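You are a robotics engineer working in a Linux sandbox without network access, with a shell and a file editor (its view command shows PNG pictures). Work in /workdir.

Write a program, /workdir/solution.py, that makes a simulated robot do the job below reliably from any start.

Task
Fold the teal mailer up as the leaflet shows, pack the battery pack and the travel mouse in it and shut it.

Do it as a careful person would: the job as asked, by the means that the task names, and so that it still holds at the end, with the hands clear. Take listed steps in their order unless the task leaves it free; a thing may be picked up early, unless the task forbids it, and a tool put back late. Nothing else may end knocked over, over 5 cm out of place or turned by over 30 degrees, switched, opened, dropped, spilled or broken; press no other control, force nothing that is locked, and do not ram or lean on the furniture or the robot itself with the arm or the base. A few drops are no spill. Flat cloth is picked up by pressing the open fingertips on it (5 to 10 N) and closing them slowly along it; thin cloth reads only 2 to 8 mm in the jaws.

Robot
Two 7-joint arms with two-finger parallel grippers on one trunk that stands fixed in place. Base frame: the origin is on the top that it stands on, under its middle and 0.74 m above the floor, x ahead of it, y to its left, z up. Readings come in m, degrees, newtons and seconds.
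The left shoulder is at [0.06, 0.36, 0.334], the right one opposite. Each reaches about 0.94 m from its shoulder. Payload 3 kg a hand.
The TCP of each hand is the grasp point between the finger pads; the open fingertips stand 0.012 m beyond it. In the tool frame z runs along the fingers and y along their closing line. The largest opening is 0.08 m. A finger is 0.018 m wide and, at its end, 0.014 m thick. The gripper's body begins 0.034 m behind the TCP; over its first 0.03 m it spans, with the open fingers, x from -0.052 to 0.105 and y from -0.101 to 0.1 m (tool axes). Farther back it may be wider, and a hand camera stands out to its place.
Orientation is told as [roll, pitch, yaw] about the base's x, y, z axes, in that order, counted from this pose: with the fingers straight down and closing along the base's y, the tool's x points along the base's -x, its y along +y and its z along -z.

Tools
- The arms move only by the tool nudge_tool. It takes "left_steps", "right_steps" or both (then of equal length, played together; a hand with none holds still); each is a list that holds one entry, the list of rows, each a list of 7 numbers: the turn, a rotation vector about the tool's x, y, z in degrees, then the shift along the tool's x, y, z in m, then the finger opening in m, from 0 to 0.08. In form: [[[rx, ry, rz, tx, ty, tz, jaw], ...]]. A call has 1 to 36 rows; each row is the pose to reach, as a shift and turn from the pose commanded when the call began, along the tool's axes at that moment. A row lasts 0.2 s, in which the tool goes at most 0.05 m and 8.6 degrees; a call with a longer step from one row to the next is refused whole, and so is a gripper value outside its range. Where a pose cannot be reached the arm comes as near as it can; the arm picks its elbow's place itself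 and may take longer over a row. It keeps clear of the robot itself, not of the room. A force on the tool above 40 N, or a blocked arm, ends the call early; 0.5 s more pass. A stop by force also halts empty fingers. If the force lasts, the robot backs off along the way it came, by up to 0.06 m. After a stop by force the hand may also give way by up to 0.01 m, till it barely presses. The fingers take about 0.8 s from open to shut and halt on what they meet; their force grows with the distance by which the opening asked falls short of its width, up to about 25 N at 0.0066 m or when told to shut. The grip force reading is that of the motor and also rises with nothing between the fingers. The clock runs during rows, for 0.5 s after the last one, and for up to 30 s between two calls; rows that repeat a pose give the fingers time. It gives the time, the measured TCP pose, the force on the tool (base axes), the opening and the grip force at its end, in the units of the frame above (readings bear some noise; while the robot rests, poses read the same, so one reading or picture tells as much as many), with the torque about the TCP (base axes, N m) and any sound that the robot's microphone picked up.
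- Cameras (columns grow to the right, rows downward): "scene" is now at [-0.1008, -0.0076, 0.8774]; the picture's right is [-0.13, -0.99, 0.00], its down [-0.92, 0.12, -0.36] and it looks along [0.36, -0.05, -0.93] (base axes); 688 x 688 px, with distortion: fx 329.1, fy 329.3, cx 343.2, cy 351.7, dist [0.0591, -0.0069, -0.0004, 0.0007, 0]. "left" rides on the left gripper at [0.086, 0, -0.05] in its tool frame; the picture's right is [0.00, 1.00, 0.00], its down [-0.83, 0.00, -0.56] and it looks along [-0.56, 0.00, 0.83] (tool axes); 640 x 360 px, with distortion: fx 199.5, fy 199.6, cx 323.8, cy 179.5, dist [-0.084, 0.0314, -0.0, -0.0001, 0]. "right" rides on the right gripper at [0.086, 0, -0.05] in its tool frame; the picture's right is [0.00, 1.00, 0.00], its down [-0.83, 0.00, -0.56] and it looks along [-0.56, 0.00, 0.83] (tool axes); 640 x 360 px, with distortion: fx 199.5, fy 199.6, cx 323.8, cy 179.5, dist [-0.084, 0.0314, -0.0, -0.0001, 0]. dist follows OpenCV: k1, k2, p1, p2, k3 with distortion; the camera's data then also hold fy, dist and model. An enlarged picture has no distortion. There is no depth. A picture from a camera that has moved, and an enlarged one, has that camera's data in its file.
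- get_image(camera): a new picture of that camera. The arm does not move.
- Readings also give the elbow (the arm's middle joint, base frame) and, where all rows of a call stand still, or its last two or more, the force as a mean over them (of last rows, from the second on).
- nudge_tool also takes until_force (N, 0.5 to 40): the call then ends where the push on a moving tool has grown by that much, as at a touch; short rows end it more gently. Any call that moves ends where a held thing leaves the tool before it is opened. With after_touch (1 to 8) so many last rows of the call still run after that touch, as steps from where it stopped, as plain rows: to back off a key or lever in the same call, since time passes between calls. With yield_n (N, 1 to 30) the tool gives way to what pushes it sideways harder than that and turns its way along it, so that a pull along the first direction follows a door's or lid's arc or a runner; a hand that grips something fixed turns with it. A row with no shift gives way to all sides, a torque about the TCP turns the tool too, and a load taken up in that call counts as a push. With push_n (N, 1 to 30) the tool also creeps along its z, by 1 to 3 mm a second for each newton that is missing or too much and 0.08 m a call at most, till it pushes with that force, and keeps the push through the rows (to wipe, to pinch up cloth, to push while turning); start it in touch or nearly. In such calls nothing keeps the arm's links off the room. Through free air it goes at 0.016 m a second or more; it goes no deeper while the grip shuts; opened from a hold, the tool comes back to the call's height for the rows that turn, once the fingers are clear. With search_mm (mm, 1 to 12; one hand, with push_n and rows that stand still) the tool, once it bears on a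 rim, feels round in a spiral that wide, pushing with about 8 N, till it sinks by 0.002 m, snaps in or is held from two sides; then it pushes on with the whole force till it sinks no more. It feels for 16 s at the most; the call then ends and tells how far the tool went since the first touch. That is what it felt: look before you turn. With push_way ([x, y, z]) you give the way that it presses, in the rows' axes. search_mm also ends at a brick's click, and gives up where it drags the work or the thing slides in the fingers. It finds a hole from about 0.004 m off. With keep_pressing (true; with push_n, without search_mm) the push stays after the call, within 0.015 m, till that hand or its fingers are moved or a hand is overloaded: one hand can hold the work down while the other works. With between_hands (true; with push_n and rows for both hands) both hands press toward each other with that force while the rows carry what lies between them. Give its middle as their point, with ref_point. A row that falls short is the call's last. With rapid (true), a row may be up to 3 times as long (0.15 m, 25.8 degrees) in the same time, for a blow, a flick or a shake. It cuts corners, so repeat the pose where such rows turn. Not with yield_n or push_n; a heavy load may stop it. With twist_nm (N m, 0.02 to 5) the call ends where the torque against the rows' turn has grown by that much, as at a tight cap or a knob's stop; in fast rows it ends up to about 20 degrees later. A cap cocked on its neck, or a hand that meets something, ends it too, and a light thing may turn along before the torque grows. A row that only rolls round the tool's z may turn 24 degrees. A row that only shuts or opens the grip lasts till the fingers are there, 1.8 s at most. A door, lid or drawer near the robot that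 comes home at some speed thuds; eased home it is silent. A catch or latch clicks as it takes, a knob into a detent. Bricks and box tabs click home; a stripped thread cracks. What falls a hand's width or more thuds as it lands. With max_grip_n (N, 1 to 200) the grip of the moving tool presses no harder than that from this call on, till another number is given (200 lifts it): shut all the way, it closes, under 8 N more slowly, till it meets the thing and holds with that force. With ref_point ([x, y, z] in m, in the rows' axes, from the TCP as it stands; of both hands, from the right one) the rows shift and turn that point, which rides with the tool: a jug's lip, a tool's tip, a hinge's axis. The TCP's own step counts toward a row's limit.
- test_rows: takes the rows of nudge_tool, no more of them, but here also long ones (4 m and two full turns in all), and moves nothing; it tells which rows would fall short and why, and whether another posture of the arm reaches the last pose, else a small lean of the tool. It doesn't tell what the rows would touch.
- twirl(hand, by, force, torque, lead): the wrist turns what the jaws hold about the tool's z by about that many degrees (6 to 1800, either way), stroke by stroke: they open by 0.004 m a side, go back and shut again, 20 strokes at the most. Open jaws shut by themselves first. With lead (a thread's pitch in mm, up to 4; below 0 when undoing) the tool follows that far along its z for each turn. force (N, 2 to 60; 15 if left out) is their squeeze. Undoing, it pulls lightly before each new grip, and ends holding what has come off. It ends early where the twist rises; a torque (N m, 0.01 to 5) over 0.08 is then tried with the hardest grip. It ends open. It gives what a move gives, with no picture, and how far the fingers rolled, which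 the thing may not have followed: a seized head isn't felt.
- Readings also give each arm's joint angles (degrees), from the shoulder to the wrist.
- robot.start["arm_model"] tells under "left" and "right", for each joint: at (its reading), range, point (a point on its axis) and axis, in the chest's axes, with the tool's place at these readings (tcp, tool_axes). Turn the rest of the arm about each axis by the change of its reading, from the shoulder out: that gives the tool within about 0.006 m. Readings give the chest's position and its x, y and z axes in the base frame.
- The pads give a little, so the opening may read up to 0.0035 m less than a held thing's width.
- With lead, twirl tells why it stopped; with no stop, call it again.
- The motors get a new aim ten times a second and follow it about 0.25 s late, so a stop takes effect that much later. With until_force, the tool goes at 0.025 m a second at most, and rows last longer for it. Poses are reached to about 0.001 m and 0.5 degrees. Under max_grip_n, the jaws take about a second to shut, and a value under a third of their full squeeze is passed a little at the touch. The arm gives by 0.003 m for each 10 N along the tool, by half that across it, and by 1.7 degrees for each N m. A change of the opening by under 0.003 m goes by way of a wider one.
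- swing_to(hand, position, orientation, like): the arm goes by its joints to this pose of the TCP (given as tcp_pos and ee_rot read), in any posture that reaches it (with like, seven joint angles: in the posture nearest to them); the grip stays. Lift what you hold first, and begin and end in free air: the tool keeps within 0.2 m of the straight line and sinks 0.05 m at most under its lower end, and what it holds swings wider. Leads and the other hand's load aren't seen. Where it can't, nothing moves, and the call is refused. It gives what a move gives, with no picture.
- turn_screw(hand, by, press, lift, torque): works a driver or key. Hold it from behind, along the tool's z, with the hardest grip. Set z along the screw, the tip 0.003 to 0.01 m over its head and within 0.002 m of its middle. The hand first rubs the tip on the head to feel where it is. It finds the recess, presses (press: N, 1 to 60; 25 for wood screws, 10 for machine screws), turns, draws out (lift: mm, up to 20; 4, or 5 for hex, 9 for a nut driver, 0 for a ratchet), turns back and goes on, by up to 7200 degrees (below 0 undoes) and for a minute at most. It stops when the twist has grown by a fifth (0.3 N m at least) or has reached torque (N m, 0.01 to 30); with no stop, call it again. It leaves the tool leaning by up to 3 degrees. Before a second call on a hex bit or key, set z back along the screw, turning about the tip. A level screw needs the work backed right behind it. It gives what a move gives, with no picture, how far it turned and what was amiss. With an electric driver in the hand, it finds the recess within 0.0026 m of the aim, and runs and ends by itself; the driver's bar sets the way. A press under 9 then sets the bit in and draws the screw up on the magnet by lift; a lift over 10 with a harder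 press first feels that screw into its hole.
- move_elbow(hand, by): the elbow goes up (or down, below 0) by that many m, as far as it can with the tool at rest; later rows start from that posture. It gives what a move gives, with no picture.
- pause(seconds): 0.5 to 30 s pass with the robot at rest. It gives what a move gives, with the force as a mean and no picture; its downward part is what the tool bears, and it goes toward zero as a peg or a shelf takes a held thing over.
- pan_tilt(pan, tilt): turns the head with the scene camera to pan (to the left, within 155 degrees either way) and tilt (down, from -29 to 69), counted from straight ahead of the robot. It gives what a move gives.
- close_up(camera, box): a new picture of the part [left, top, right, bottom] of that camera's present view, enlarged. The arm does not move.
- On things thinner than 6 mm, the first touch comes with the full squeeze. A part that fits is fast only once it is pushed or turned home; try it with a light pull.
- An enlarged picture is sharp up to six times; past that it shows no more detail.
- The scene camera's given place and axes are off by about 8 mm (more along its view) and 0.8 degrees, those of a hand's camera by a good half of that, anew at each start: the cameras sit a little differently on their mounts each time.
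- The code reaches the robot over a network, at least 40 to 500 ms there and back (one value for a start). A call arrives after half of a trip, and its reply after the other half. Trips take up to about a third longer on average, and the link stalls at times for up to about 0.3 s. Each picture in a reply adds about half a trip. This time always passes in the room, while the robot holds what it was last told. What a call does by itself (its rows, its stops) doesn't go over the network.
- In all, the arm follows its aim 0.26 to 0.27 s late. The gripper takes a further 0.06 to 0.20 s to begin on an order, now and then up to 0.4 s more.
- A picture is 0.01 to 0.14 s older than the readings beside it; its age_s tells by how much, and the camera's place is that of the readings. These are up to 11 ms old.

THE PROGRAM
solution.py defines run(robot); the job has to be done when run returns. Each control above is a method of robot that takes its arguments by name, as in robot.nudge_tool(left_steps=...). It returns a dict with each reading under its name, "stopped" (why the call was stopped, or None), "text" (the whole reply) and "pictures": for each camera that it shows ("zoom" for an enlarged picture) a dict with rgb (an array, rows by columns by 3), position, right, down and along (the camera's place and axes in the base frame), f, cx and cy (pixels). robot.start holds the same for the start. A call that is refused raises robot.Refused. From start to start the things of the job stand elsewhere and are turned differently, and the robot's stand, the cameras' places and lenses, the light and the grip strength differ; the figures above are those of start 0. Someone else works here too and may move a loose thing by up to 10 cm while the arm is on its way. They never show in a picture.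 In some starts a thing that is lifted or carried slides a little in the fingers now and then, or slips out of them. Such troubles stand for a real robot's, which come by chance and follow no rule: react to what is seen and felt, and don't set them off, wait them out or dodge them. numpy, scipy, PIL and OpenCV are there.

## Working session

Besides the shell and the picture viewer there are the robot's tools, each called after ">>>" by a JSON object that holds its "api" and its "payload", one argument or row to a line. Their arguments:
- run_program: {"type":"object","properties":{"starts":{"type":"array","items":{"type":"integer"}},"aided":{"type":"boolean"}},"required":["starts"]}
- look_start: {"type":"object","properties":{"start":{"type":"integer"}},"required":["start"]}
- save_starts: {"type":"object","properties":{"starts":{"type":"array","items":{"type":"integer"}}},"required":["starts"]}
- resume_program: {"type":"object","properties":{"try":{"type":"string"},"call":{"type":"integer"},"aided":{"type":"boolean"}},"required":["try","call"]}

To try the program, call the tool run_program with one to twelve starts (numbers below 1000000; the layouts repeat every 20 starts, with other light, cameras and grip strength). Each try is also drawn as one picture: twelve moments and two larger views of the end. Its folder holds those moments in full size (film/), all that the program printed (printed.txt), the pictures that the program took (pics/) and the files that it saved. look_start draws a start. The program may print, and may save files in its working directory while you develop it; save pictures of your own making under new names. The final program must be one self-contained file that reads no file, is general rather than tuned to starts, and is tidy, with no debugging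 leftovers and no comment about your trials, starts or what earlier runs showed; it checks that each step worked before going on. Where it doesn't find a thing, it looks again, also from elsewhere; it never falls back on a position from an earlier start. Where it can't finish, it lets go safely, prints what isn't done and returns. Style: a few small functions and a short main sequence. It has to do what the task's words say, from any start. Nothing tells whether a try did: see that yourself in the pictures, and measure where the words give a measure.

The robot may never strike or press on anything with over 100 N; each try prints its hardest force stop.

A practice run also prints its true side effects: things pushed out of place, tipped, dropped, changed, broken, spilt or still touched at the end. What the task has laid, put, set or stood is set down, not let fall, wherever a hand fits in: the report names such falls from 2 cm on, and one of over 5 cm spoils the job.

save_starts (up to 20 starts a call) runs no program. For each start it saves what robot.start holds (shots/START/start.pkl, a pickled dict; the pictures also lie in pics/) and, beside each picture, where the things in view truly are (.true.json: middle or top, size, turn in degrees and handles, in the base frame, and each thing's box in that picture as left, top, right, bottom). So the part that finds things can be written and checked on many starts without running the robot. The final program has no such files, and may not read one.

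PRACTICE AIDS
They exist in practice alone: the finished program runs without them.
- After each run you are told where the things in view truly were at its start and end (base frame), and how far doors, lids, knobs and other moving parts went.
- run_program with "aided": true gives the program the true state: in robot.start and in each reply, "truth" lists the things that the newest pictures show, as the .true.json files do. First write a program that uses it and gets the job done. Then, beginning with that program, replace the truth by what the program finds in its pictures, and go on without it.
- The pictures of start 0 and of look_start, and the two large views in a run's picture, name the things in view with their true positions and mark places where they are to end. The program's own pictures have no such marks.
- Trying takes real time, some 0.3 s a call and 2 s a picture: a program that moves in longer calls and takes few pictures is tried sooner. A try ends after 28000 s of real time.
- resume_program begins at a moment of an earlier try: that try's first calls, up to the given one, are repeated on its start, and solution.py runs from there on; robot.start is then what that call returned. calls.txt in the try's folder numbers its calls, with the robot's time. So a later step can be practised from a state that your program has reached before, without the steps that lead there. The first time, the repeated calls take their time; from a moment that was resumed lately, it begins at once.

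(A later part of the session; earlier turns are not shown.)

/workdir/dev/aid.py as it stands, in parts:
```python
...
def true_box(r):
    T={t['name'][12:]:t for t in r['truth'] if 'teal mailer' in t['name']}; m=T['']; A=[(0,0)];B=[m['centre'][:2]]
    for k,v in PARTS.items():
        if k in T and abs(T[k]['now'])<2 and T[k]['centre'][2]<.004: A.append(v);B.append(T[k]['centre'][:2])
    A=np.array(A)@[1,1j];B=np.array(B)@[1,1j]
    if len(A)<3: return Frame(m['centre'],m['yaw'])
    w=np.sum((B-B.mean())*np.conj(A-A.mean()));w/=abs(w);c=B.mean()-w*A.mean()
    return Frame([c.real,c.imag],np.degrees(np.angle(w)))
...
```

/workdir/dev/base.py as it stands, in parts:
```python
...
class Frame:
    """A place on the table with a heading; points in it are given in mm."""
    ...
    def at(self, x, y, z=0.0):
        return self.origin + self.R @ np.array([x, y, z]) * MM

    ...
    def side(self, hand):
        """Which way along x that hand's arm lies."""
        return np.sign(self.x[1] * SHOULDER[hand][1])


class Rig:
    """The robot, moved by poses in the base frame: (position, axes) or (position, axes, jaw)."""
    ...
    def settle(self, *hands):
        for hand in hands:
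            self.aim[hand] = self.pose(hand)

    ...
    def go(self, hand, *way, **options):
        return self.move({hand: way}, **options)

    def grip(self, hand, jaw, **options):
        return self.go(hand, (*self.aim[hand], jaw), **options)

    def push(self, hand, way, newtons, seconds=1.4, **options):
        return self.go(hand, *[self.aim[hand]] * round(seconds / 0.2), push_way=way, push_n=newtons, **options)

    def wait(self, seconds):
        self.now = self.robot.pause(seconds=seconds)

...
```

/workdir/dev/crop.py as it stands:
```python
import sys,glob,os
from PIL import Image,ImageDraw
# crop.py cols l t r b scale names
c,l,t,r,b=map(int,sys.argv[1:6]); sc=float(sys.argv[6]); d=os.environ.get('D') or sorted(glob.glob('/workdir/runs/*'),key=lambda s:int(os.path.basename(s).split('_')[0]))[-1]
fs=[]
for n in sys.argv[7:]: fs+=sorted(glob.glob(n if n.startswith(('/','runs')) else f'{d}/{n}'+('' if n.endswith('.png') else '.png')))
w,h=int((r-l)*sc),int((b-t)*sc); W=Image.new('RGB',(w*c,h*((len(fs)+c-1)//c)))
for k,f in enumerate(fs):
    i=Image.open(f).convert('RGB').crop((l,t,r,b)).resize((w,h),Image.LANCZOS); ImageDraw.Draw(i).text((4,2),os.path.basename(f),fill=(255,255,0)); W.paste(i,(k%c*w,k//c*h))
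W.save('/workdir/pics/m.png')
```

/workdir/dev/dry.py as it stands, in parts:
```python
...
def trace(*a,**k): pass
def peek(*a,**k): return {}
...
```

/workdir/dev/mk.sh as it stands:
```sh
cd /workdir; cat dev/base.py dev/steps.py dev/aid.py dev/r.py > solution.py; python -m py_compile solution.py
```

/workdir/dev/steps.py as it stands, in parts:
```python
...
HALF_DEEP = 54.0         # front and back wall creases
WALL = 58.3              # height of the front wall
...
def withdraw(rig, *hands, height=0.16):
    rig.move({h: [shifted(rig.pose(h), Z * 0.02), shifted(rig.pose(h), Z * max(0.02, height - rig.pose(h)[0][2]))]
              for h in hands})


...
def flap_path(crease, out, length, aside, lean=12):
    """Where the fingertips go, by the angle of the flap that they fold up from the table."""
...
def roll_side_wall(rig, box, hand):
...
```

View /workdir/pics/m.png

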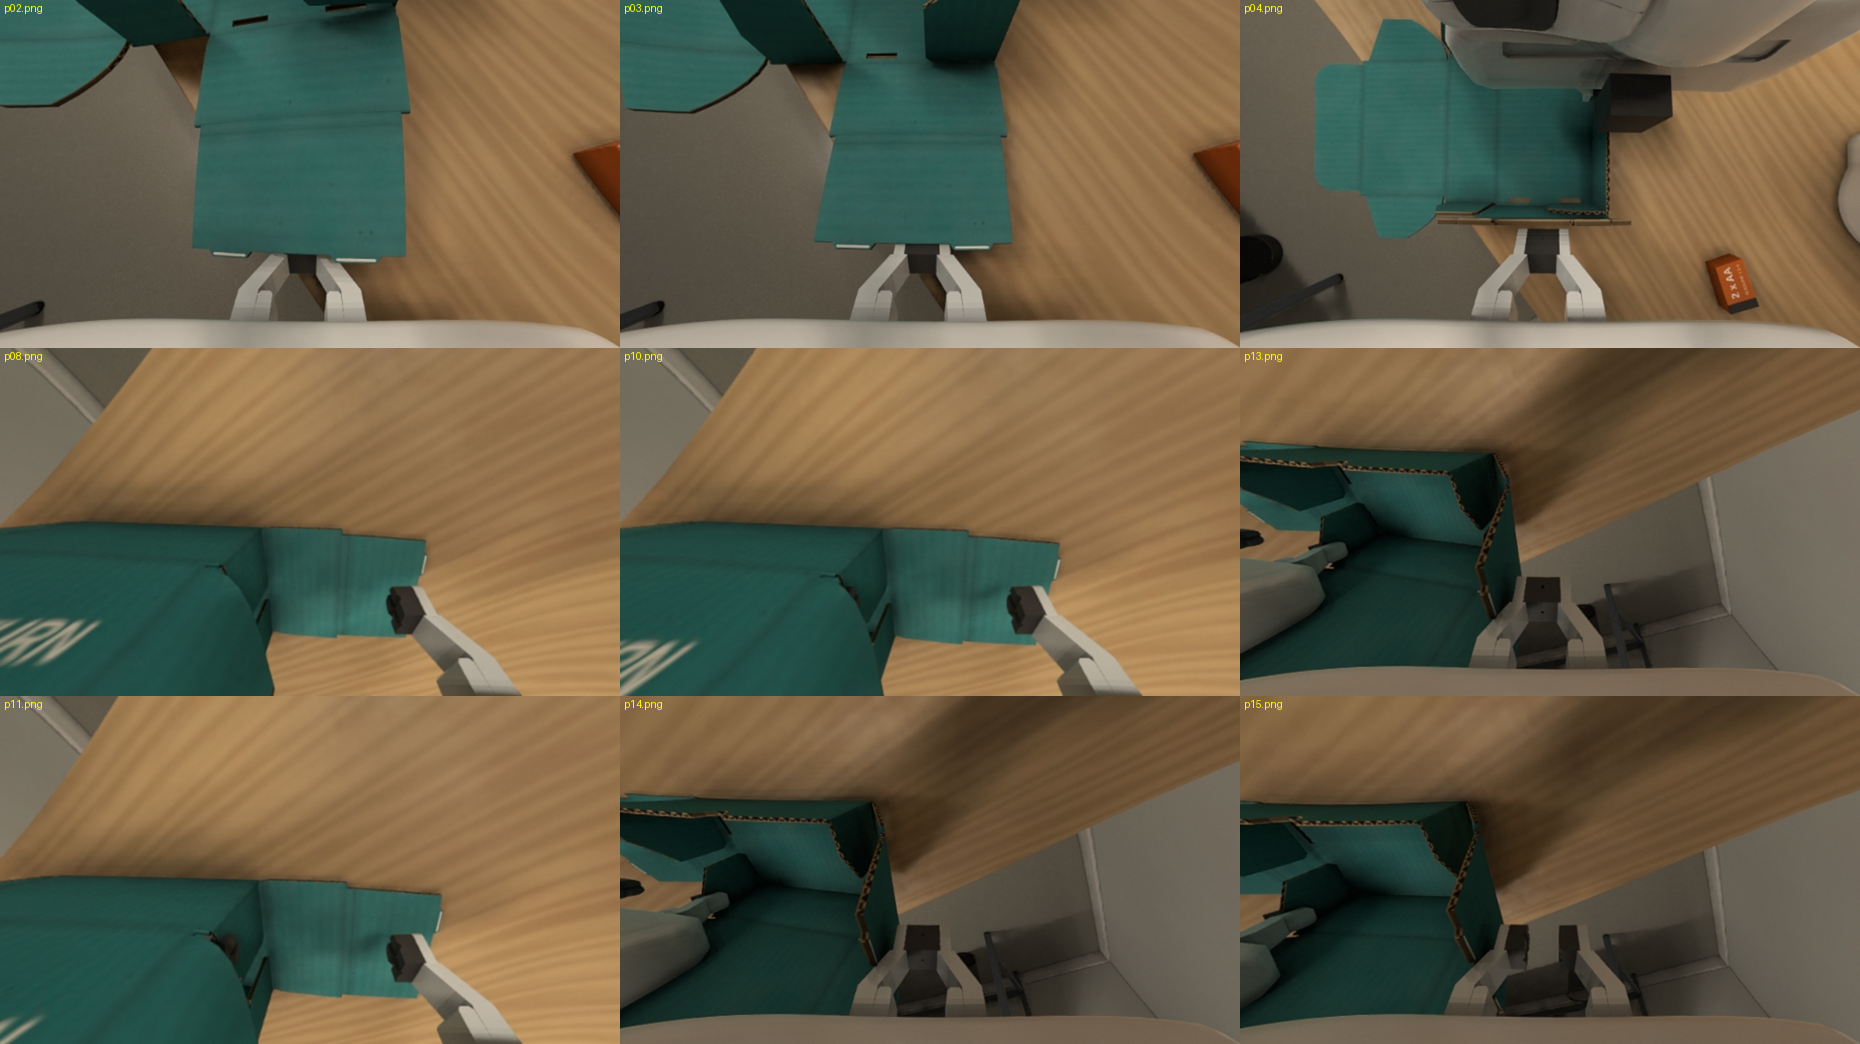

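```bash
cd /workdir; cat > dev/calls.sh <<'E'
d=$(ls -d /workdir/runs/* | sort -V | tail -1); [ -n "$2" ] && d=/workdir/runs/$2; tail -n ${1:-30} $d/calls.txt | sed 's/nudge_tool/n/g; s/get_image/I/g; s/swing_to/S/g; s/ s / /g; s/\.[0-9] / /' | awk '{printf "%s:%s%s ", $1,$2,$3}'; echo
E
sh dev/calls.sh 24
```

```text
107:297n 108:298n 109:300n 110:301I 111:305n 112:305I 113:307n 114:309n 115:309I 116:312n 117:312I 118:314n 119:316n 120:316I 121:317I 122:320S 123:322n 124:327n 125:327I 126:329n 127:329I 128:331n 129:332n 130:333I 
```

```bash
cd /workdir; cat > dev/r.py <<'E'
def look(rig): return true_box(peek(rig))
def run(robot):
    rig=Rig(robot); h='left'; box=look(rig)
    p,R=rig.aim[h]
    rig.grip(h,.07)
    rig.go(h,(p+box.y*.035,R),(p+box.y*.11-Z*.012,R),step=.012); peek(rig)
    rig.go(h,(p+box.y*.05,R)); withdraw(rig,h,height=.27)
    box=look(rig)
    roll_side_wall(rig,box,h)
    s=box.side(h)
    for jaw,z in ((.022,.038),(.012,.036)):
        R=rig.aim[h][1]; q=box.at(s*(92.5-jaw*500),-10)+Z*z
        if not rig.go(h,(q,R,jaw),*[(q,R,jaw)]*3,step=.003): rig.go(h,*[(q,R,jaw)]*3)
        trace('jaw',rig,h); peek(rig,h)
    rig.push(h,-Z,15,1.6); trace('press',rig,h); peek(rig,h)
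    rig.grip(h,0.0); trace('sq',rig,h); peek(rig,h)
    rig.grip(h,.03); peek(rig,h)
E
sh dev/mk.sh
```

```text
(no output)
```

>>> {"api": "resume_program", "payload": {
  "try": "046_start0",
  "call": 116,
  "aided": true
}}

```text
start 0: the program ran to its end; ended at 356 s after 25 calls; force stops 0; side effects: mailer right back ear is still touched; mailer left inner is still touched; mailer left roll is still touched; picture: runs/047_start0/film.png
truly, at the start (base frame, m): teal mailer middle [0.306, -0.037, 0.002], turned 110.0 degrees; battery pack middle [0.272, 0.32, 0.008], turned -108.0 degrees; teal mailer inside top [0.302, -0.038, 0.003], turned 110.0 degrees; travel mouse middle [0.305, -0.38, 0.013], turned 96.0 degrees; teal mailer right front ear middle [0.346, 0.095, 0.002], turned to -0.0 degrees (shut 90.0, open 0.0); teal mailer front wall middle [0.384, -0.009, 0.002], turned to 0.0 degrees (shut 90.0, open 0.0); teal mailer left inner wall middle [0.369, -0.212, 0.002], turned to 0.0 degrees (shut 90.0, open 0.0); teal mailer right wall top middle [0.254, 0.107, 0.002], turned to 0.0 degrees (shut 90.0, open 0.0); teal mailer right inner wall middle [0.243, 0.138, 0.002], turned to 0.0 degrees (shut 90.0, open 0.0); teal mailer right outer wall middle [0.265, 0.076, 0.002], turned to -0.0 degrees (shut 90.0, open 0.0); teal mailer left wall top middle [0.358, -0.181, 0.002], turned to 0.0 degrees (shut 90.0, open 0.0); teal mailer left front ear middle [0.421, -0.114, 0.002], turned to -0.0 degrees (shut 90.0, open 0.0); teal mailer left outer wall middle [0.347, -0.15, 0.002], turned to -0.0 degrees (shut 90.0, open 0.0)
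truly, at the end (base frame, m): teal mailer middle [0.342, 0.054, 0.002], turned -126.0 degrees; battery pack middle [0.272, 0.32, 0.008], turned -108.0 degrees; teal mailer inside top [0.345, 0.051, 0.003], turned -126.0 degrees; travel mouse middle [0.305, -0.38, 0.013], turned 96.0 degrees; teal mailer left outer wall middle [0.396, 0.127, 0.032], turned to 89.5 degrees (shut 90.0, open 0.0); teal mailer left inner wall middle [0.388, 0.117, 0.036], turned to 99.2 degrees (shut 90.0, open 0.0); teal mailer left front ear middle [0.367, 0.144, 0.033], turned to 89.4 degrees (shut 90.0, open 0.0); teal mailer left wall top middle [0.394, 0.125, 0.063], turned to 67.8 degrees (shut 90.0, open 0.0); teal mailer right back ear middle [0.315, -0.034, 0.029], turned to 90.4 degrees (shut 90.0, open 0.0); teal mailer right outer wall middle [0.271, -0.044, 0.002], turned to 0.9 degrees (shut 90.0, open 0.0); teal mailer right wall top middle [0.252, -0.07, 0.002], turned to -0.4 degrees (shut 90.0, open 0.0); teal mailer right lid wing middle [0.33, -0.063, 0.113], turned to 1.0 degrees (shut 90.0, open 0.0); teal mailer right inner wall middle [0.233, -0.096, 0.002], turned to 0.4 degrees (shut 90.0, open 0.0); teal mailer right front ear middle [0.263, 0.001, 0.032], turned to 86.5 degrees (shut 90.0, open 0.0); teal mailer front wall middle [0.296, 0.087, 0.031], turned to 84.6 degrees (shut 90.0, open 0.0); teal mailer back wall middle [0.385, 0.022, 0.032], turned to 91.5 degrees (shut 90.0, open 0.0)
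truly, parts that move: teal mailer right front ear turns from 90 (shut) to 0 (open) degrees: -0 at the start, -0 to 87.6 on the way, 86.5 at the end; teal mailer front wall turns from 90 (shut) to 0 (open) degrees: 0 at the start, 0 to 90 on the way, 84.6 at the end; teal mailer left inner wall turns from 90 (shut) to 0 (open) degrees: 0 at the start, 0 to 110.7 on the way, 99.2 at the end; teal mailer right wall top turns from 90 (shut) to 0 (open) degrees: 0 at the start, -0.4 to 0 on the way, -0.4 at the end; teal mailer right inner wall turns from 90 (shut) to 0 (open) degrees: 0 at the start, 0 to 0.5 on the way, 0.4 at the end; teal mailer right outer wall turns from 90 (shut) to 0 (open) degrees: -0 at the start, -0 to 4.6 on the way, 0.9 at the end; teal mailer left wall top turns from 90 (shut) to 0 (open) degrees: 0 at the start, -0.2 to 76.1 on the way, 67.8 at the end; teal mailer left front ear turns from 90 (shut) to 0 (open) degrees: -0 at the start, -0 to 89.6 on the way, 89.4 at the end
  p01 s BW=92 FW=85 LBE=88 lid=5 RBE=92 RFE=87 TF=-6  @[0.337, 0.054, 0.002] -124.0 tilt0
  p02 s BW=89 FW=85 LBE=87 lid=-22 RBE=90 RFE=87 ROW=2 TF=-2  @[0.342, 0.054, 0.004] -126.0 tilt1
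  p03 s BW=90 FW=85 LBE=87 lid=-8 RBE=89 RFE=87 ROW=4  @[0.342, 0.054, 0.007] -127.0 tilt4
90 t=332 l p[0.398, 0.1445, 0.1217] d[ 0.1 -0.3 -1.7] F[0.1, 0.6, 0.5] g0.0 q[ 11   1  21 156  -1  23  -4]
  p04 l LBE=89 LFE=88 LIW=4 LOW=84 LWT=5 RBE=90 RFE=87 ROW=5  @[0.342, 0.054, 0.007] -126.0 tilt4
over t=337 l p[0.376, 0.1146, 0.0743] d[ 0.3 -0.7 -0.3] F[-0.1, 0.9, 3.4] g0.0601 q[ 16  10  19 155 -13  15  11]
  p05 l LBE=90 LFE=90 LIW=31 LOW=90 LWT=69 RBE=90 RFE=87 ROW=4  @[0.341, 0.054, 0.005] -125.0 tilt2
145 t=341 l p[0.3793, 0.1205, 0.0396] d[-0.1  0.2  0. ] F[1.6, 3.1, 1.8] g0.0317 q[ 20  17  12 154 -21  10  16]
  p06 l FW=85 LBE=89 LFE=89 LIW=77 LOW=89 LWT=73 RBE=91 RFE=86  @[0.341, 0.053, 0.003] -126.0 tilt1
jaw t=345 l p[0.3836, 0.1252, 0.0377] d[ 0.5  0.1 -0.3] F[-0.9, -2.6, 1.3] g0.0227 q[ 20  18  11 154 -22   9  16]
  p07 l FW=85 LBE=89 LFE=89 LIW=88 LOW=89 LWT=76 RBE=91 RFE=86  @[0.341, 0.053, 0.003] -126.0 tilt1
jaw t=347 l p[0.3857, 0.1278, 0.0357] d[-0.4 -1.3 -0.3] F[-1.7, -4.6, 2.2] g0.0132 q[ 20  18  11 153 -22   9  15]
  p08 l FW=85 LBE=90 LFE=89 LIW=104 LOW=90 LWT=71 RBE=90 RFE=86  @[0.342, 0.054, 0.002] -126.0 tilt1
press t=350 l p[0.386, 0.128, 0.0298] d[0. 0. 0.] F[-3.9, -0.4, 11.8] g0.0131 q[ 21  19   9 153 -23   8  16]
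  p09 l FW=85 LBE=90 LFE=89 LIW=105 LOW=90 LWT=70 RBE=90 RFE=86  @[0.342, 0.054, 0.002] -126.0 tilt0
sq t=353 l p[0.3872, 0.1294, 0.0298] d[1.2 1.4 0. ] F[-0.8, 0.6, 10.7] g0.009 q[ 21  19   9 153 -23   8  16]
  p10 l FW=85 LBE=90 LFE=90 LIW=111 LOW=90 LWT=69 RBE=90 RFE=86  @[0.342, 0.054, 0.002] -126.0 tilt0
  p11 l FW=85 LBE=90 LFE=89 LIW=99 LOW=90 LWT=68 RBE=90 RFE=86  @[0.342, 0.054, 0.002] -126.0 tilt0
```

```bash
cd /workdir; sh dev/calls.sh 12; python dev/crop.py 3 170 60 470 300 2.1 p06 p08 p09 p10 p11 p05
```

```text
130:341n 131:341I 132:344n 133:344I 134:347n 135:347I 136:350n 137:350I 138:352n 139:353I 140:355n 141:356I 
```

View /workdir/pics/m.png

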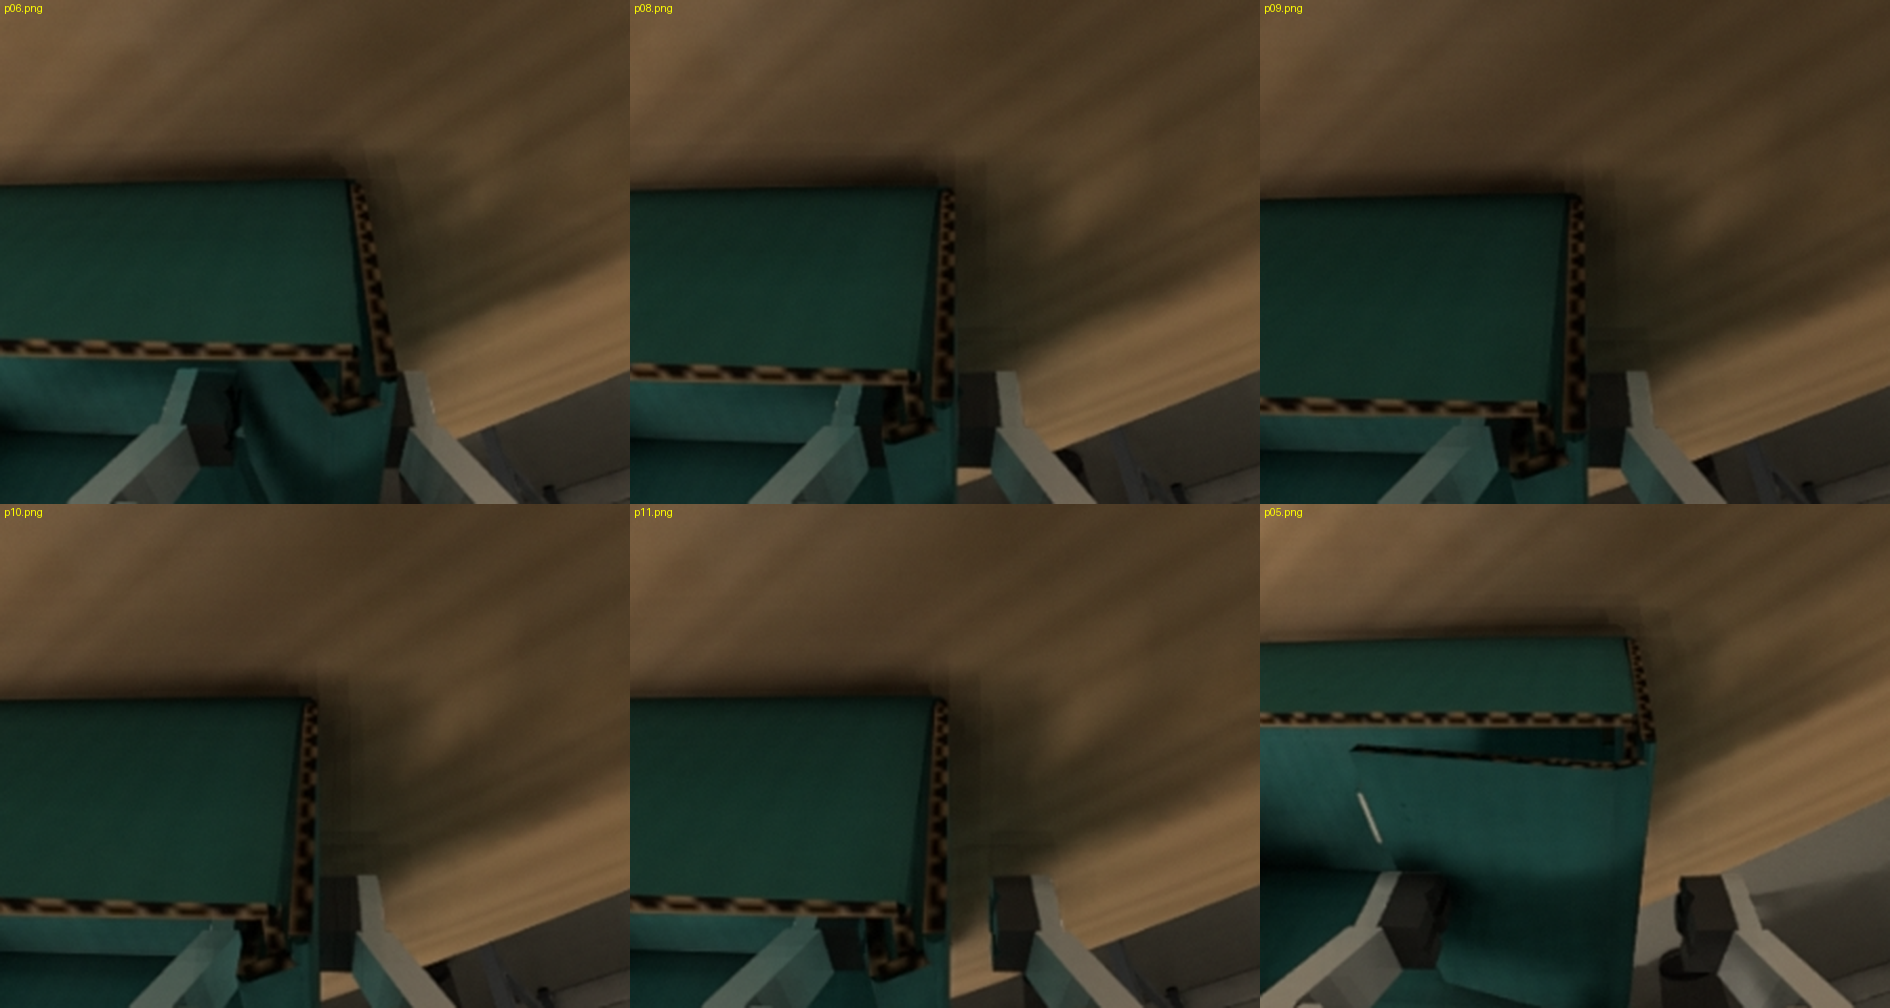

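```bash
cd /workdir; cat > dev/r.py <<'E'
def look(rig): return true_box(peek(rig))
def run(robot):
    rig=Rig(robot); h='left'; rig.jaw[h]=0.
    rig.push(h,-Z,28,1.6); trace('press',rig,h); peek(rig,h)
    for jaw in (.006,.008,.0095):
        rig.jaw[h]=jaw
        rig.push(h,-Z,28,2.4); trace('jaw',rig,h); peek(rig,h)
    print(rig.now['text'][:1500])
    rig.grip(h,.03); peek(rig,h)
E
sh dev/mk.sh
```

```text
(no output)
```

>>> {"api": "resume_program", "payload": {
  "try": "047_start0",
  "call": 138,
  "aided": true
}}

```text
start 0: the program ran to its end; ended at 368 s after 10 calls; force stops 0; side effects: mailer right back ear is still touched; mailer left inner is still touched; mailer left roll is still touched; picture: runs/048_start0/film.png
truly, at the start (base frame, m): teal mailer middle [0.306, -0.037, 0.002], turned 110.0 degrees; battery pack middle [0.272, 0.32, 0.008], turned -108.0 degrees; teal mailer inside top [0.302, -0.038, 0.003], turned 110.0 degrees; travel mouse middle [0.305, -0.38, 0.013], turned 96.0 degrees; teal mailer right front ear middle [0.346, 0.095, 0.002], turned to -0.0 degrees (shut 90.0, open 0.0); teal mailer front wall middle [0.384, -0.009, 0.002], turned to 0.0 degrees (shut 90.0, open 0.0); teal mailer left inner wall middle [0.369, -0.212, 0.002], turned to 0.0 degrees (shut 90.0, open 0.0); teal mailer right wall top middle [0.254, 0.107, 0.002], turned to 0.0 degrees (shut 90.0, open 0.0); teal mailer right inner wall middle [0.243, 0.138, 0.002], turned to 0.0 degrees (shut 90.0, open 0.0); teal mailer right outer wall middle [0.265, 0.076, 0.002], turned to -0.0 degrees (shut 90.0, open 0.0); teal mailer left wall top middle [0.358, -0.181, 0.002], turned to 0.0 degrees (shut 90.0, open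 0.0); teal mailer left front ear middle [0.421, -0.114, 0.002], turned to -0.0 degrees (shut 90.0, open 0.0); teal mailer left outer wall middle [0.347, -0.15, 0.002], turned to -0.0 degrees (shut 90.0, open 0.0)
truly, at the end (base frame, m): teal mailer middle [0.341, 0.053, 0.002], turned -126.0 degrees; battery pack middle [0.272, 0.32, 0.008], turned -108.0 degrees; teal mailer inside top [0.345, 0.051, 0.003], turned -126.0 degrees; travel mouse middle [0.305, -0.38, 0.013], turned 96.0 degrees; teal mailer left outer wall middle [0.395, 0.127, 0.031], turned to 89.7 degrees (shut 90.0, open 0.0); teal mailer left inner wall middle [0.387, 0.117, 0.035], turned to 98.7 degrees (shut 90.0, open 0.0); teal mailer left front ear middle [0.366, 0.143, 0.032], turned to 89.5 degrees (shut 90.0, open 0.0); teal mailer left wall top middle [0.393, 0.124, 0.062], turned to 68.8 degrees (shut 90.0, open 0.0); teal mailer right back ear middle [0.314, -0.035, 0.029], turned to 90.8 degrees (shut 90.0, open 0.0); teal mailer right outer wall middle [0.271, -0.044, 0.002], turned to 0.9 degrees (shut 90.0, open 0.0); teal mailer right wall top middle [0.251, -0.071, 0.002], turned to -0.4 degrees (shut 90.0, open 0.0); teal mailer right lid wing middle [0.33, -0.063, 0.113], turned to 0.9 degrees (shut 90.0, open 0.0); teal mailer right inner wall middle [0.232, -0.097, 0.003], turned to 0.3 degrees (shut 90.0, open 0.0); teal mailer right front ear middle [0.262, 0.001, 0.032], turned to 86.5 degrees (shut 90.0, open 0.0); teal mailer front wall middle [0.295, 0.086, 0.031], turned to 84.6 degrees (shut 90.0, open 0.0); teal mailer back wall middle [0.384, 0.022, 0.031], turned to 91.5 degrees (shut 90.0, open 0.0)
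truly, parts that move: teal mailer right front ear turns from 90 (shut) to 0 (open) degrees: -0 at the start, -0 to 86.6 on the way, 86.5 at the end; teal mailer front wall turns from 90 (shut) to 0 (open) degrees: 0 at the start, 0 to 84.9 on the way, 84.6 at the end; teal mailer left inner wall turns from 90 (shut) to 0 (open) degrees: 0 at the start, 0 to 110.6 on the way, 98.7 at the end; teal mailer right wall top turns from 90 (shut) to 0 (open) degrees: 0 at the start, -0.4 to 0 on the way, -0.4 at the end; teal mailer right inner wall turns from 90 (shut) to 0 (open) degrees: 0 at the start, 0 to 0.4 on the way, 0.3 at the end; teal mailer right outer wall turns from 90 (shut) to 0 (open) degrees: -0 at the start, -0 to 4.5 on the way, 0.9 at the end; teal mailer left wall top turns from 90 (shut) to 0 (open) degrees: 0 at the start, 0 to 71.4 on the way, 68.8 at the end; teal mailer left front ear turns from 90 (shut) to 0 (open) degrees: -0 at the start, -0 to 89.8 on the way, 89.5 at the end
press t=352 l p[0.3865, 0.1287, 0.0298] d[0. 0. 0.] F[-5.4, 4.4, 29.3] g0.0092 q[ 22  19   8 153 -24   8  17]
  p01 l FW=85 LBE=90 LFE=90 LIW=110 LOW=90 LWT=70 RBE=91 RFE=86  @[0.341, 0.053, 0.002] -126.0 tilt0
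jaw t=356 l p[0.3868, 0.1285, 0.0297] d[0. 0. 0.] F[-4.0, 3.1, 29.1] g0.0092 q[ 21  20   9 153 -24   8  16]
  p02 l FW=85 LBE=90 LFE=90 LIW=110 LOW=90 LWT=70 RBE=91 RFE=86  @[0.341, 0.053, 0.002] -126.0 tilt0
jaw t=361 l p[0.3868, 0.1286, 0.0297] d[0. 0. 0.] F[-2.4, 1.0, 26.8] g0.0093 q[ 21  20   9 153 -24   8  16]
  p03 l FW=85 LBE=90 LFE=90 LIW=109 LOW=90 LWT=71 RBE=91 RFE=86  @[0.341, 0.053, 0.002] -126.0 tilt0
jaw t=365 l p[0.387, 0.1285, 0.0296] d[0. 0. 0.] F[-2.7, 1.1, 26.8] g0.0094 q[ 21  20   9 153 -24   8  16]
  p04 l FW=85 LBE=90 LFE=90 LIW=109 LOW=90 LWT=71 RBE=91 RFE=86  @[0.341, 0.053, 0.002] -126.0 tilt0
time_s: 364.7
left_tcp_pos: [0.387, 0.1285, 0.0296]
left_ee_rot: [0.4, -0.4, -36.8]
left_contact_force: [-2.7, 1.1, 26.8]
left_mean force: [-2.74, 1.71, 28.09]
left_ft_torque: [-0.25, -0.06, 0.04]
left_finger_gap: 0.0094
left_grip_force: 2.8
left_joint angles: [21.4, 19.5, 8.8, 152.8, -23.8, 8.1, 16.5]
left_elbow: [0.2259, 0.2813, 0.6053]
right_tcp_pos: [0.293, -0.0762, 0.049]
right_ee_rot: [-7.7, 15.0, 142.0]
right_contact_force: [0.2, -4.5, 25.6]
right_mean force: [2.36, 0.76, 21.76]
right_still pressing with: 22
right_ft_torque: [0.68, -0.39, -0.24]
right_finger_gap: 0.0801
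right_grip_force: 0.7
right_joint angles: [64.5, 13.7, -18.8, 155.3, -76.1, 9.9, -21.3]
right_elbow: [0.1484, -0.2359, 0.621]
left joints allow a turn about the tool's z of: [260.0, -170.0]
chest position: [-0.0001, 0.0001, 0.3339]
chest axes: [[1.0, 0.0, 0.0006], [0.0, 1.0, 0.0001], [-0.0006, -0.0001, 1.0]]
head pan, tilt: [-7.3, 68.8]
  p05 l FW=85 LBE=90 LFE=90 LIW=99 LOW=90 LWT=69 RBE=91 RFE=86  @[0.341, 0.053, 0.002] -126.0 tilt0
```

```bash
cd /workdir
cat > dev/r.py <<'E'
def look(rig): return true_box(peek(rig))
def run(robot):
    rig=Rig(robot); h='left'; rig.jaw['left']=rig.jaw['right']=0.
    box=Frame((.306,-.037),110); s=box.side(h)
    path = flap_path(box.at(28 * s, -HALF_DEEP), -box.y, WALL, s * box.x, 25)
    rig.aim[h]=path(150)[:2]
    rig.settle(h); d=rig.aim[h][0]-path(150)[0]; print(d)
    for at in (150,153,156,159,162):
        rig.go(h,*[path(at)]*3); trace(str(at),rig,h); peek(rig,h)
        if rig.now['stopped']: break
    rig.wait(20); trace('held',rig,h); peek(rig,h)
    rig.go(h,*[path(a) for a in np.linspace(150,60,10)]); peek(rig,h)
E
sh dev/mk.sh; head -16 runs/045_start0/calls.txt
```

```text
1 4.5 s swing_to
2 8.7 s swing_to
3 9.0 s get_image
4 15.0 s swing_to
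5 17.3 s swing_to
6 19.9 s nudge_tool
7 21.8 s nudge_tool
8 23.8 s nudge_tool
9 26.1 s nudge_tool
10 28.4 s nudge_tool
11 32.6 s nudge_tool
12 37.1 s nudge_tool
13 37.4 s get_image
14 63.6 s pause
15 65.8 s nudge_tool
16 67.8 s nudge_tool
```

>>> {"api": "resume_program", "payload": {
  "try": "045_start0",
  "call": 12,
  "aided": true
}}

```text
start 0: the program ran to its end; ended at 67 s after 10 calls; force stops 1, the hardest at 40 N; side effects: mailer is still touched; picture: runs/049_start0/film.png
truly, at the start (base frame, m): teal mailer middle [0.306, -0.037, 0.002], turned 110.0 degrees; battery pack middle [0.272, 0.32, 0.008], turned -108.0 degrees; teal mailer inside top [0.302, -0.038, 0.003], turned 110.0 degrees; travel mouse middle [0.305, -0.38, 0.013], turned 96.0 degrees; teal mailer right front ear middle [0.346, 0.095, 0.002], turned to -0.0 degrees (shut 90.0, open 0.0); teal mailer front wall middle [0.384, -0.009, 0.002], turned to 0.0 degrees (shut 90.0, open 0.0); teal mailer left inner wall middle [0.369, -0.212, 0.002], turned to 0.0 degrees (shut 90.0, open 0.0); teal mailer right wall top middle [0.254, 0.107, 0.002], turned to 0.0 degrees (shut 90.0, open 0.0); teal mailer right inner wall middle [0.243, 0.138, 0.002], turned to 0.0 degrees (shut 90.0, open 0.0); teal mailer right outer wall middle [0.265, 0.076, 0.002], turned to -0.0 degrees (shut 90.0, open 0.0); teal mailer left wall top middle [0.358, -0.181, 0.002], turned to 0.0 degrees (shut 90.0, open 0.0); teal mailer left front ear middle [0.421, -0.114, 0.002], turned to -0.0 degrees (shut 90.0, open 0.0); teal mailer left outer wall middle [0.347, -0.15, 0.002], turned to -0.0 degrees (shut 90.0, open 0.0)
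truly, at the end (base frame, m): teal mailer middle [0.303, -0.039, 0.002], turned 110.0 degrees; battery pack middle [0.272, 0.32, 0.008], turned -108.0 degrees; teal mailer inside top [0.299, -0.04, 0.003], turned 110.0 degrees; travel mouse middle [0.305, -0.38, 0.013], turned 96.0 degrees; teal mailer front wall middle [0.356, -0.019, 0.031], turned to 83.3 degrees (shut 90.0, open 0.0); teal mailer back wall middle [0.224, -0.068, 0.002], turned to 0.1 degrees (shut 90.0, open 0.0); teal mailer right outer wall middle [0.261, 0.074, 0.002], turned to 0.5 degrees (shut 90.0, open 0.0); teal mailer right front ear middle [0.322, 0.086, 0.029], turned to -9.4 degrees (shut 90.0, open 0.0); teal mailer right back ear middle [0.187, 0.037, 0.002], turned to 0.3 degrees (shut 90.0, open 0.0); teal mailer right wall top middle [0.25, 0.105, 0.002], turned to -0.1 degrees (shut 90.0, open 0.0); teal mailer lid middle [0.147, -0.096, 0.002], turned to -0.1 degrees (shut 90.0, open 0.0); teal mailer left front ear middle [0.398, -0.122, 0.029], turned to -9.4 degrees (shut 90.0, open 0.0); teal mailer right inner wall middle [0.238, 0.135, 0.002], turned to -0.0 degrees (shut 90.0, open 0.0); teal mailer right lid wing middle [0.112, -0.002, 0.002], turned to 0.0 degrees (shut 90.0, open 0.0); teal mailer left outer wall middle [0.344, -0.152, 0.002], turned to 0.3 degrees (shut 90.0, open 0.0); teal mailer left wall top middle [0.356, -0.183, 0.002], turned to -0.0 degrees (shut 90.0, open 0.0)
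truly, parts that move: teal mailer right front ear turns from 90 (shut) to 0 (open) degrees: -0 at the start, -24.5 to -0 on the way, -9.4 at the end; teal mailer front wall turns from 90 (shut) to 0 (open) degrees: 0 at the start, 0 to 145.4 on the way, 83.3 at the end; teal mailer left inner wall turns from 90 (shut) to 0 (open) degrees: 0 at the start, 0 to 0 on the way, 0 at the end; teal mailer right wall top turns from 90 (shut) to 0 (open) degrees: 0 at the start, -0.1 to 0 on the way, -0.1 at the end; teal mailer right inner wall turns from 90 (shut) to 0 (open) degrees: 0 at the start, 0 to 0 on the way, -0 at the end; teal mailer right outer wall turns from 90 (shut) to 0 (open) degrees: -0 at the start, -0 to 0.5 on the way, 0.5 at the end; teal mailer left wall top turns from 90 (shut) to 0 (open) degrees: 0 at the start, 0 to 0 on the way, -0 at the end; teal mailer left front ear turns from 90 (shut) to 0 (open) degrees: -0 at the start, -24.5 to -0 on the way, -9.4 at the end
[0.0033 0.0011 0.0061]
150 t=38 l p[0.3241, 0.0007, 0.0371] d[2.8 0.5 3.4] F[12.9, 12.5, 29.7] g0.0002 q[  -8   36   48  144    2   18 -124]
  p01 l FW=144 LFE=-22 RFE=-22  @[0.306, -0.037, 0.002] 110.0 tilt0
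153 t=40 l p[0.3235, 0.0006, 0.0363] d[3.4 0.8 4.8] F[15.5, 13.3, 30.8] g0.0002 q[  -7   36   48  144    2   19 -124]
  p02 l FW=145 LFE=-24 RFE=-24  @[0.305, -0.037, 0.002] 110.0 tilt0
STOP 41.8 stopped in row 2 (left hand): the force on the tool passed its limit at 40 N (the readings are from after the stop) (hand on the other arm); the comma
156 t=42 l p[0.324, 0.0006, 0.0374] d[0. 0. 0.] F[-0.7, 1.8, 5.9] g0.0003 q[  -8   36   49  143    2   20 -124]
  p03 l FW=142 LFE=-17 RFE=-17  @[0.303, -0.039, 0.002] 110.0 tilt0
held t=63 l p[0.3243, 0.0007, 0.0375] d[0.3 0.1 0.1] F[0.4, 1.2, 5.2] g0.0 q[  -8   36   49  144    2   19 -124]
  p04 l FW=142 LFE=-17 RFE=-17  @[0.303, -0.039, 0.002] 110.0 tilt0
  p05 l FW=83 LFE=-9 RFE=-9  @[0.303, -0.039, 0.002] 110.0 tilt0
```

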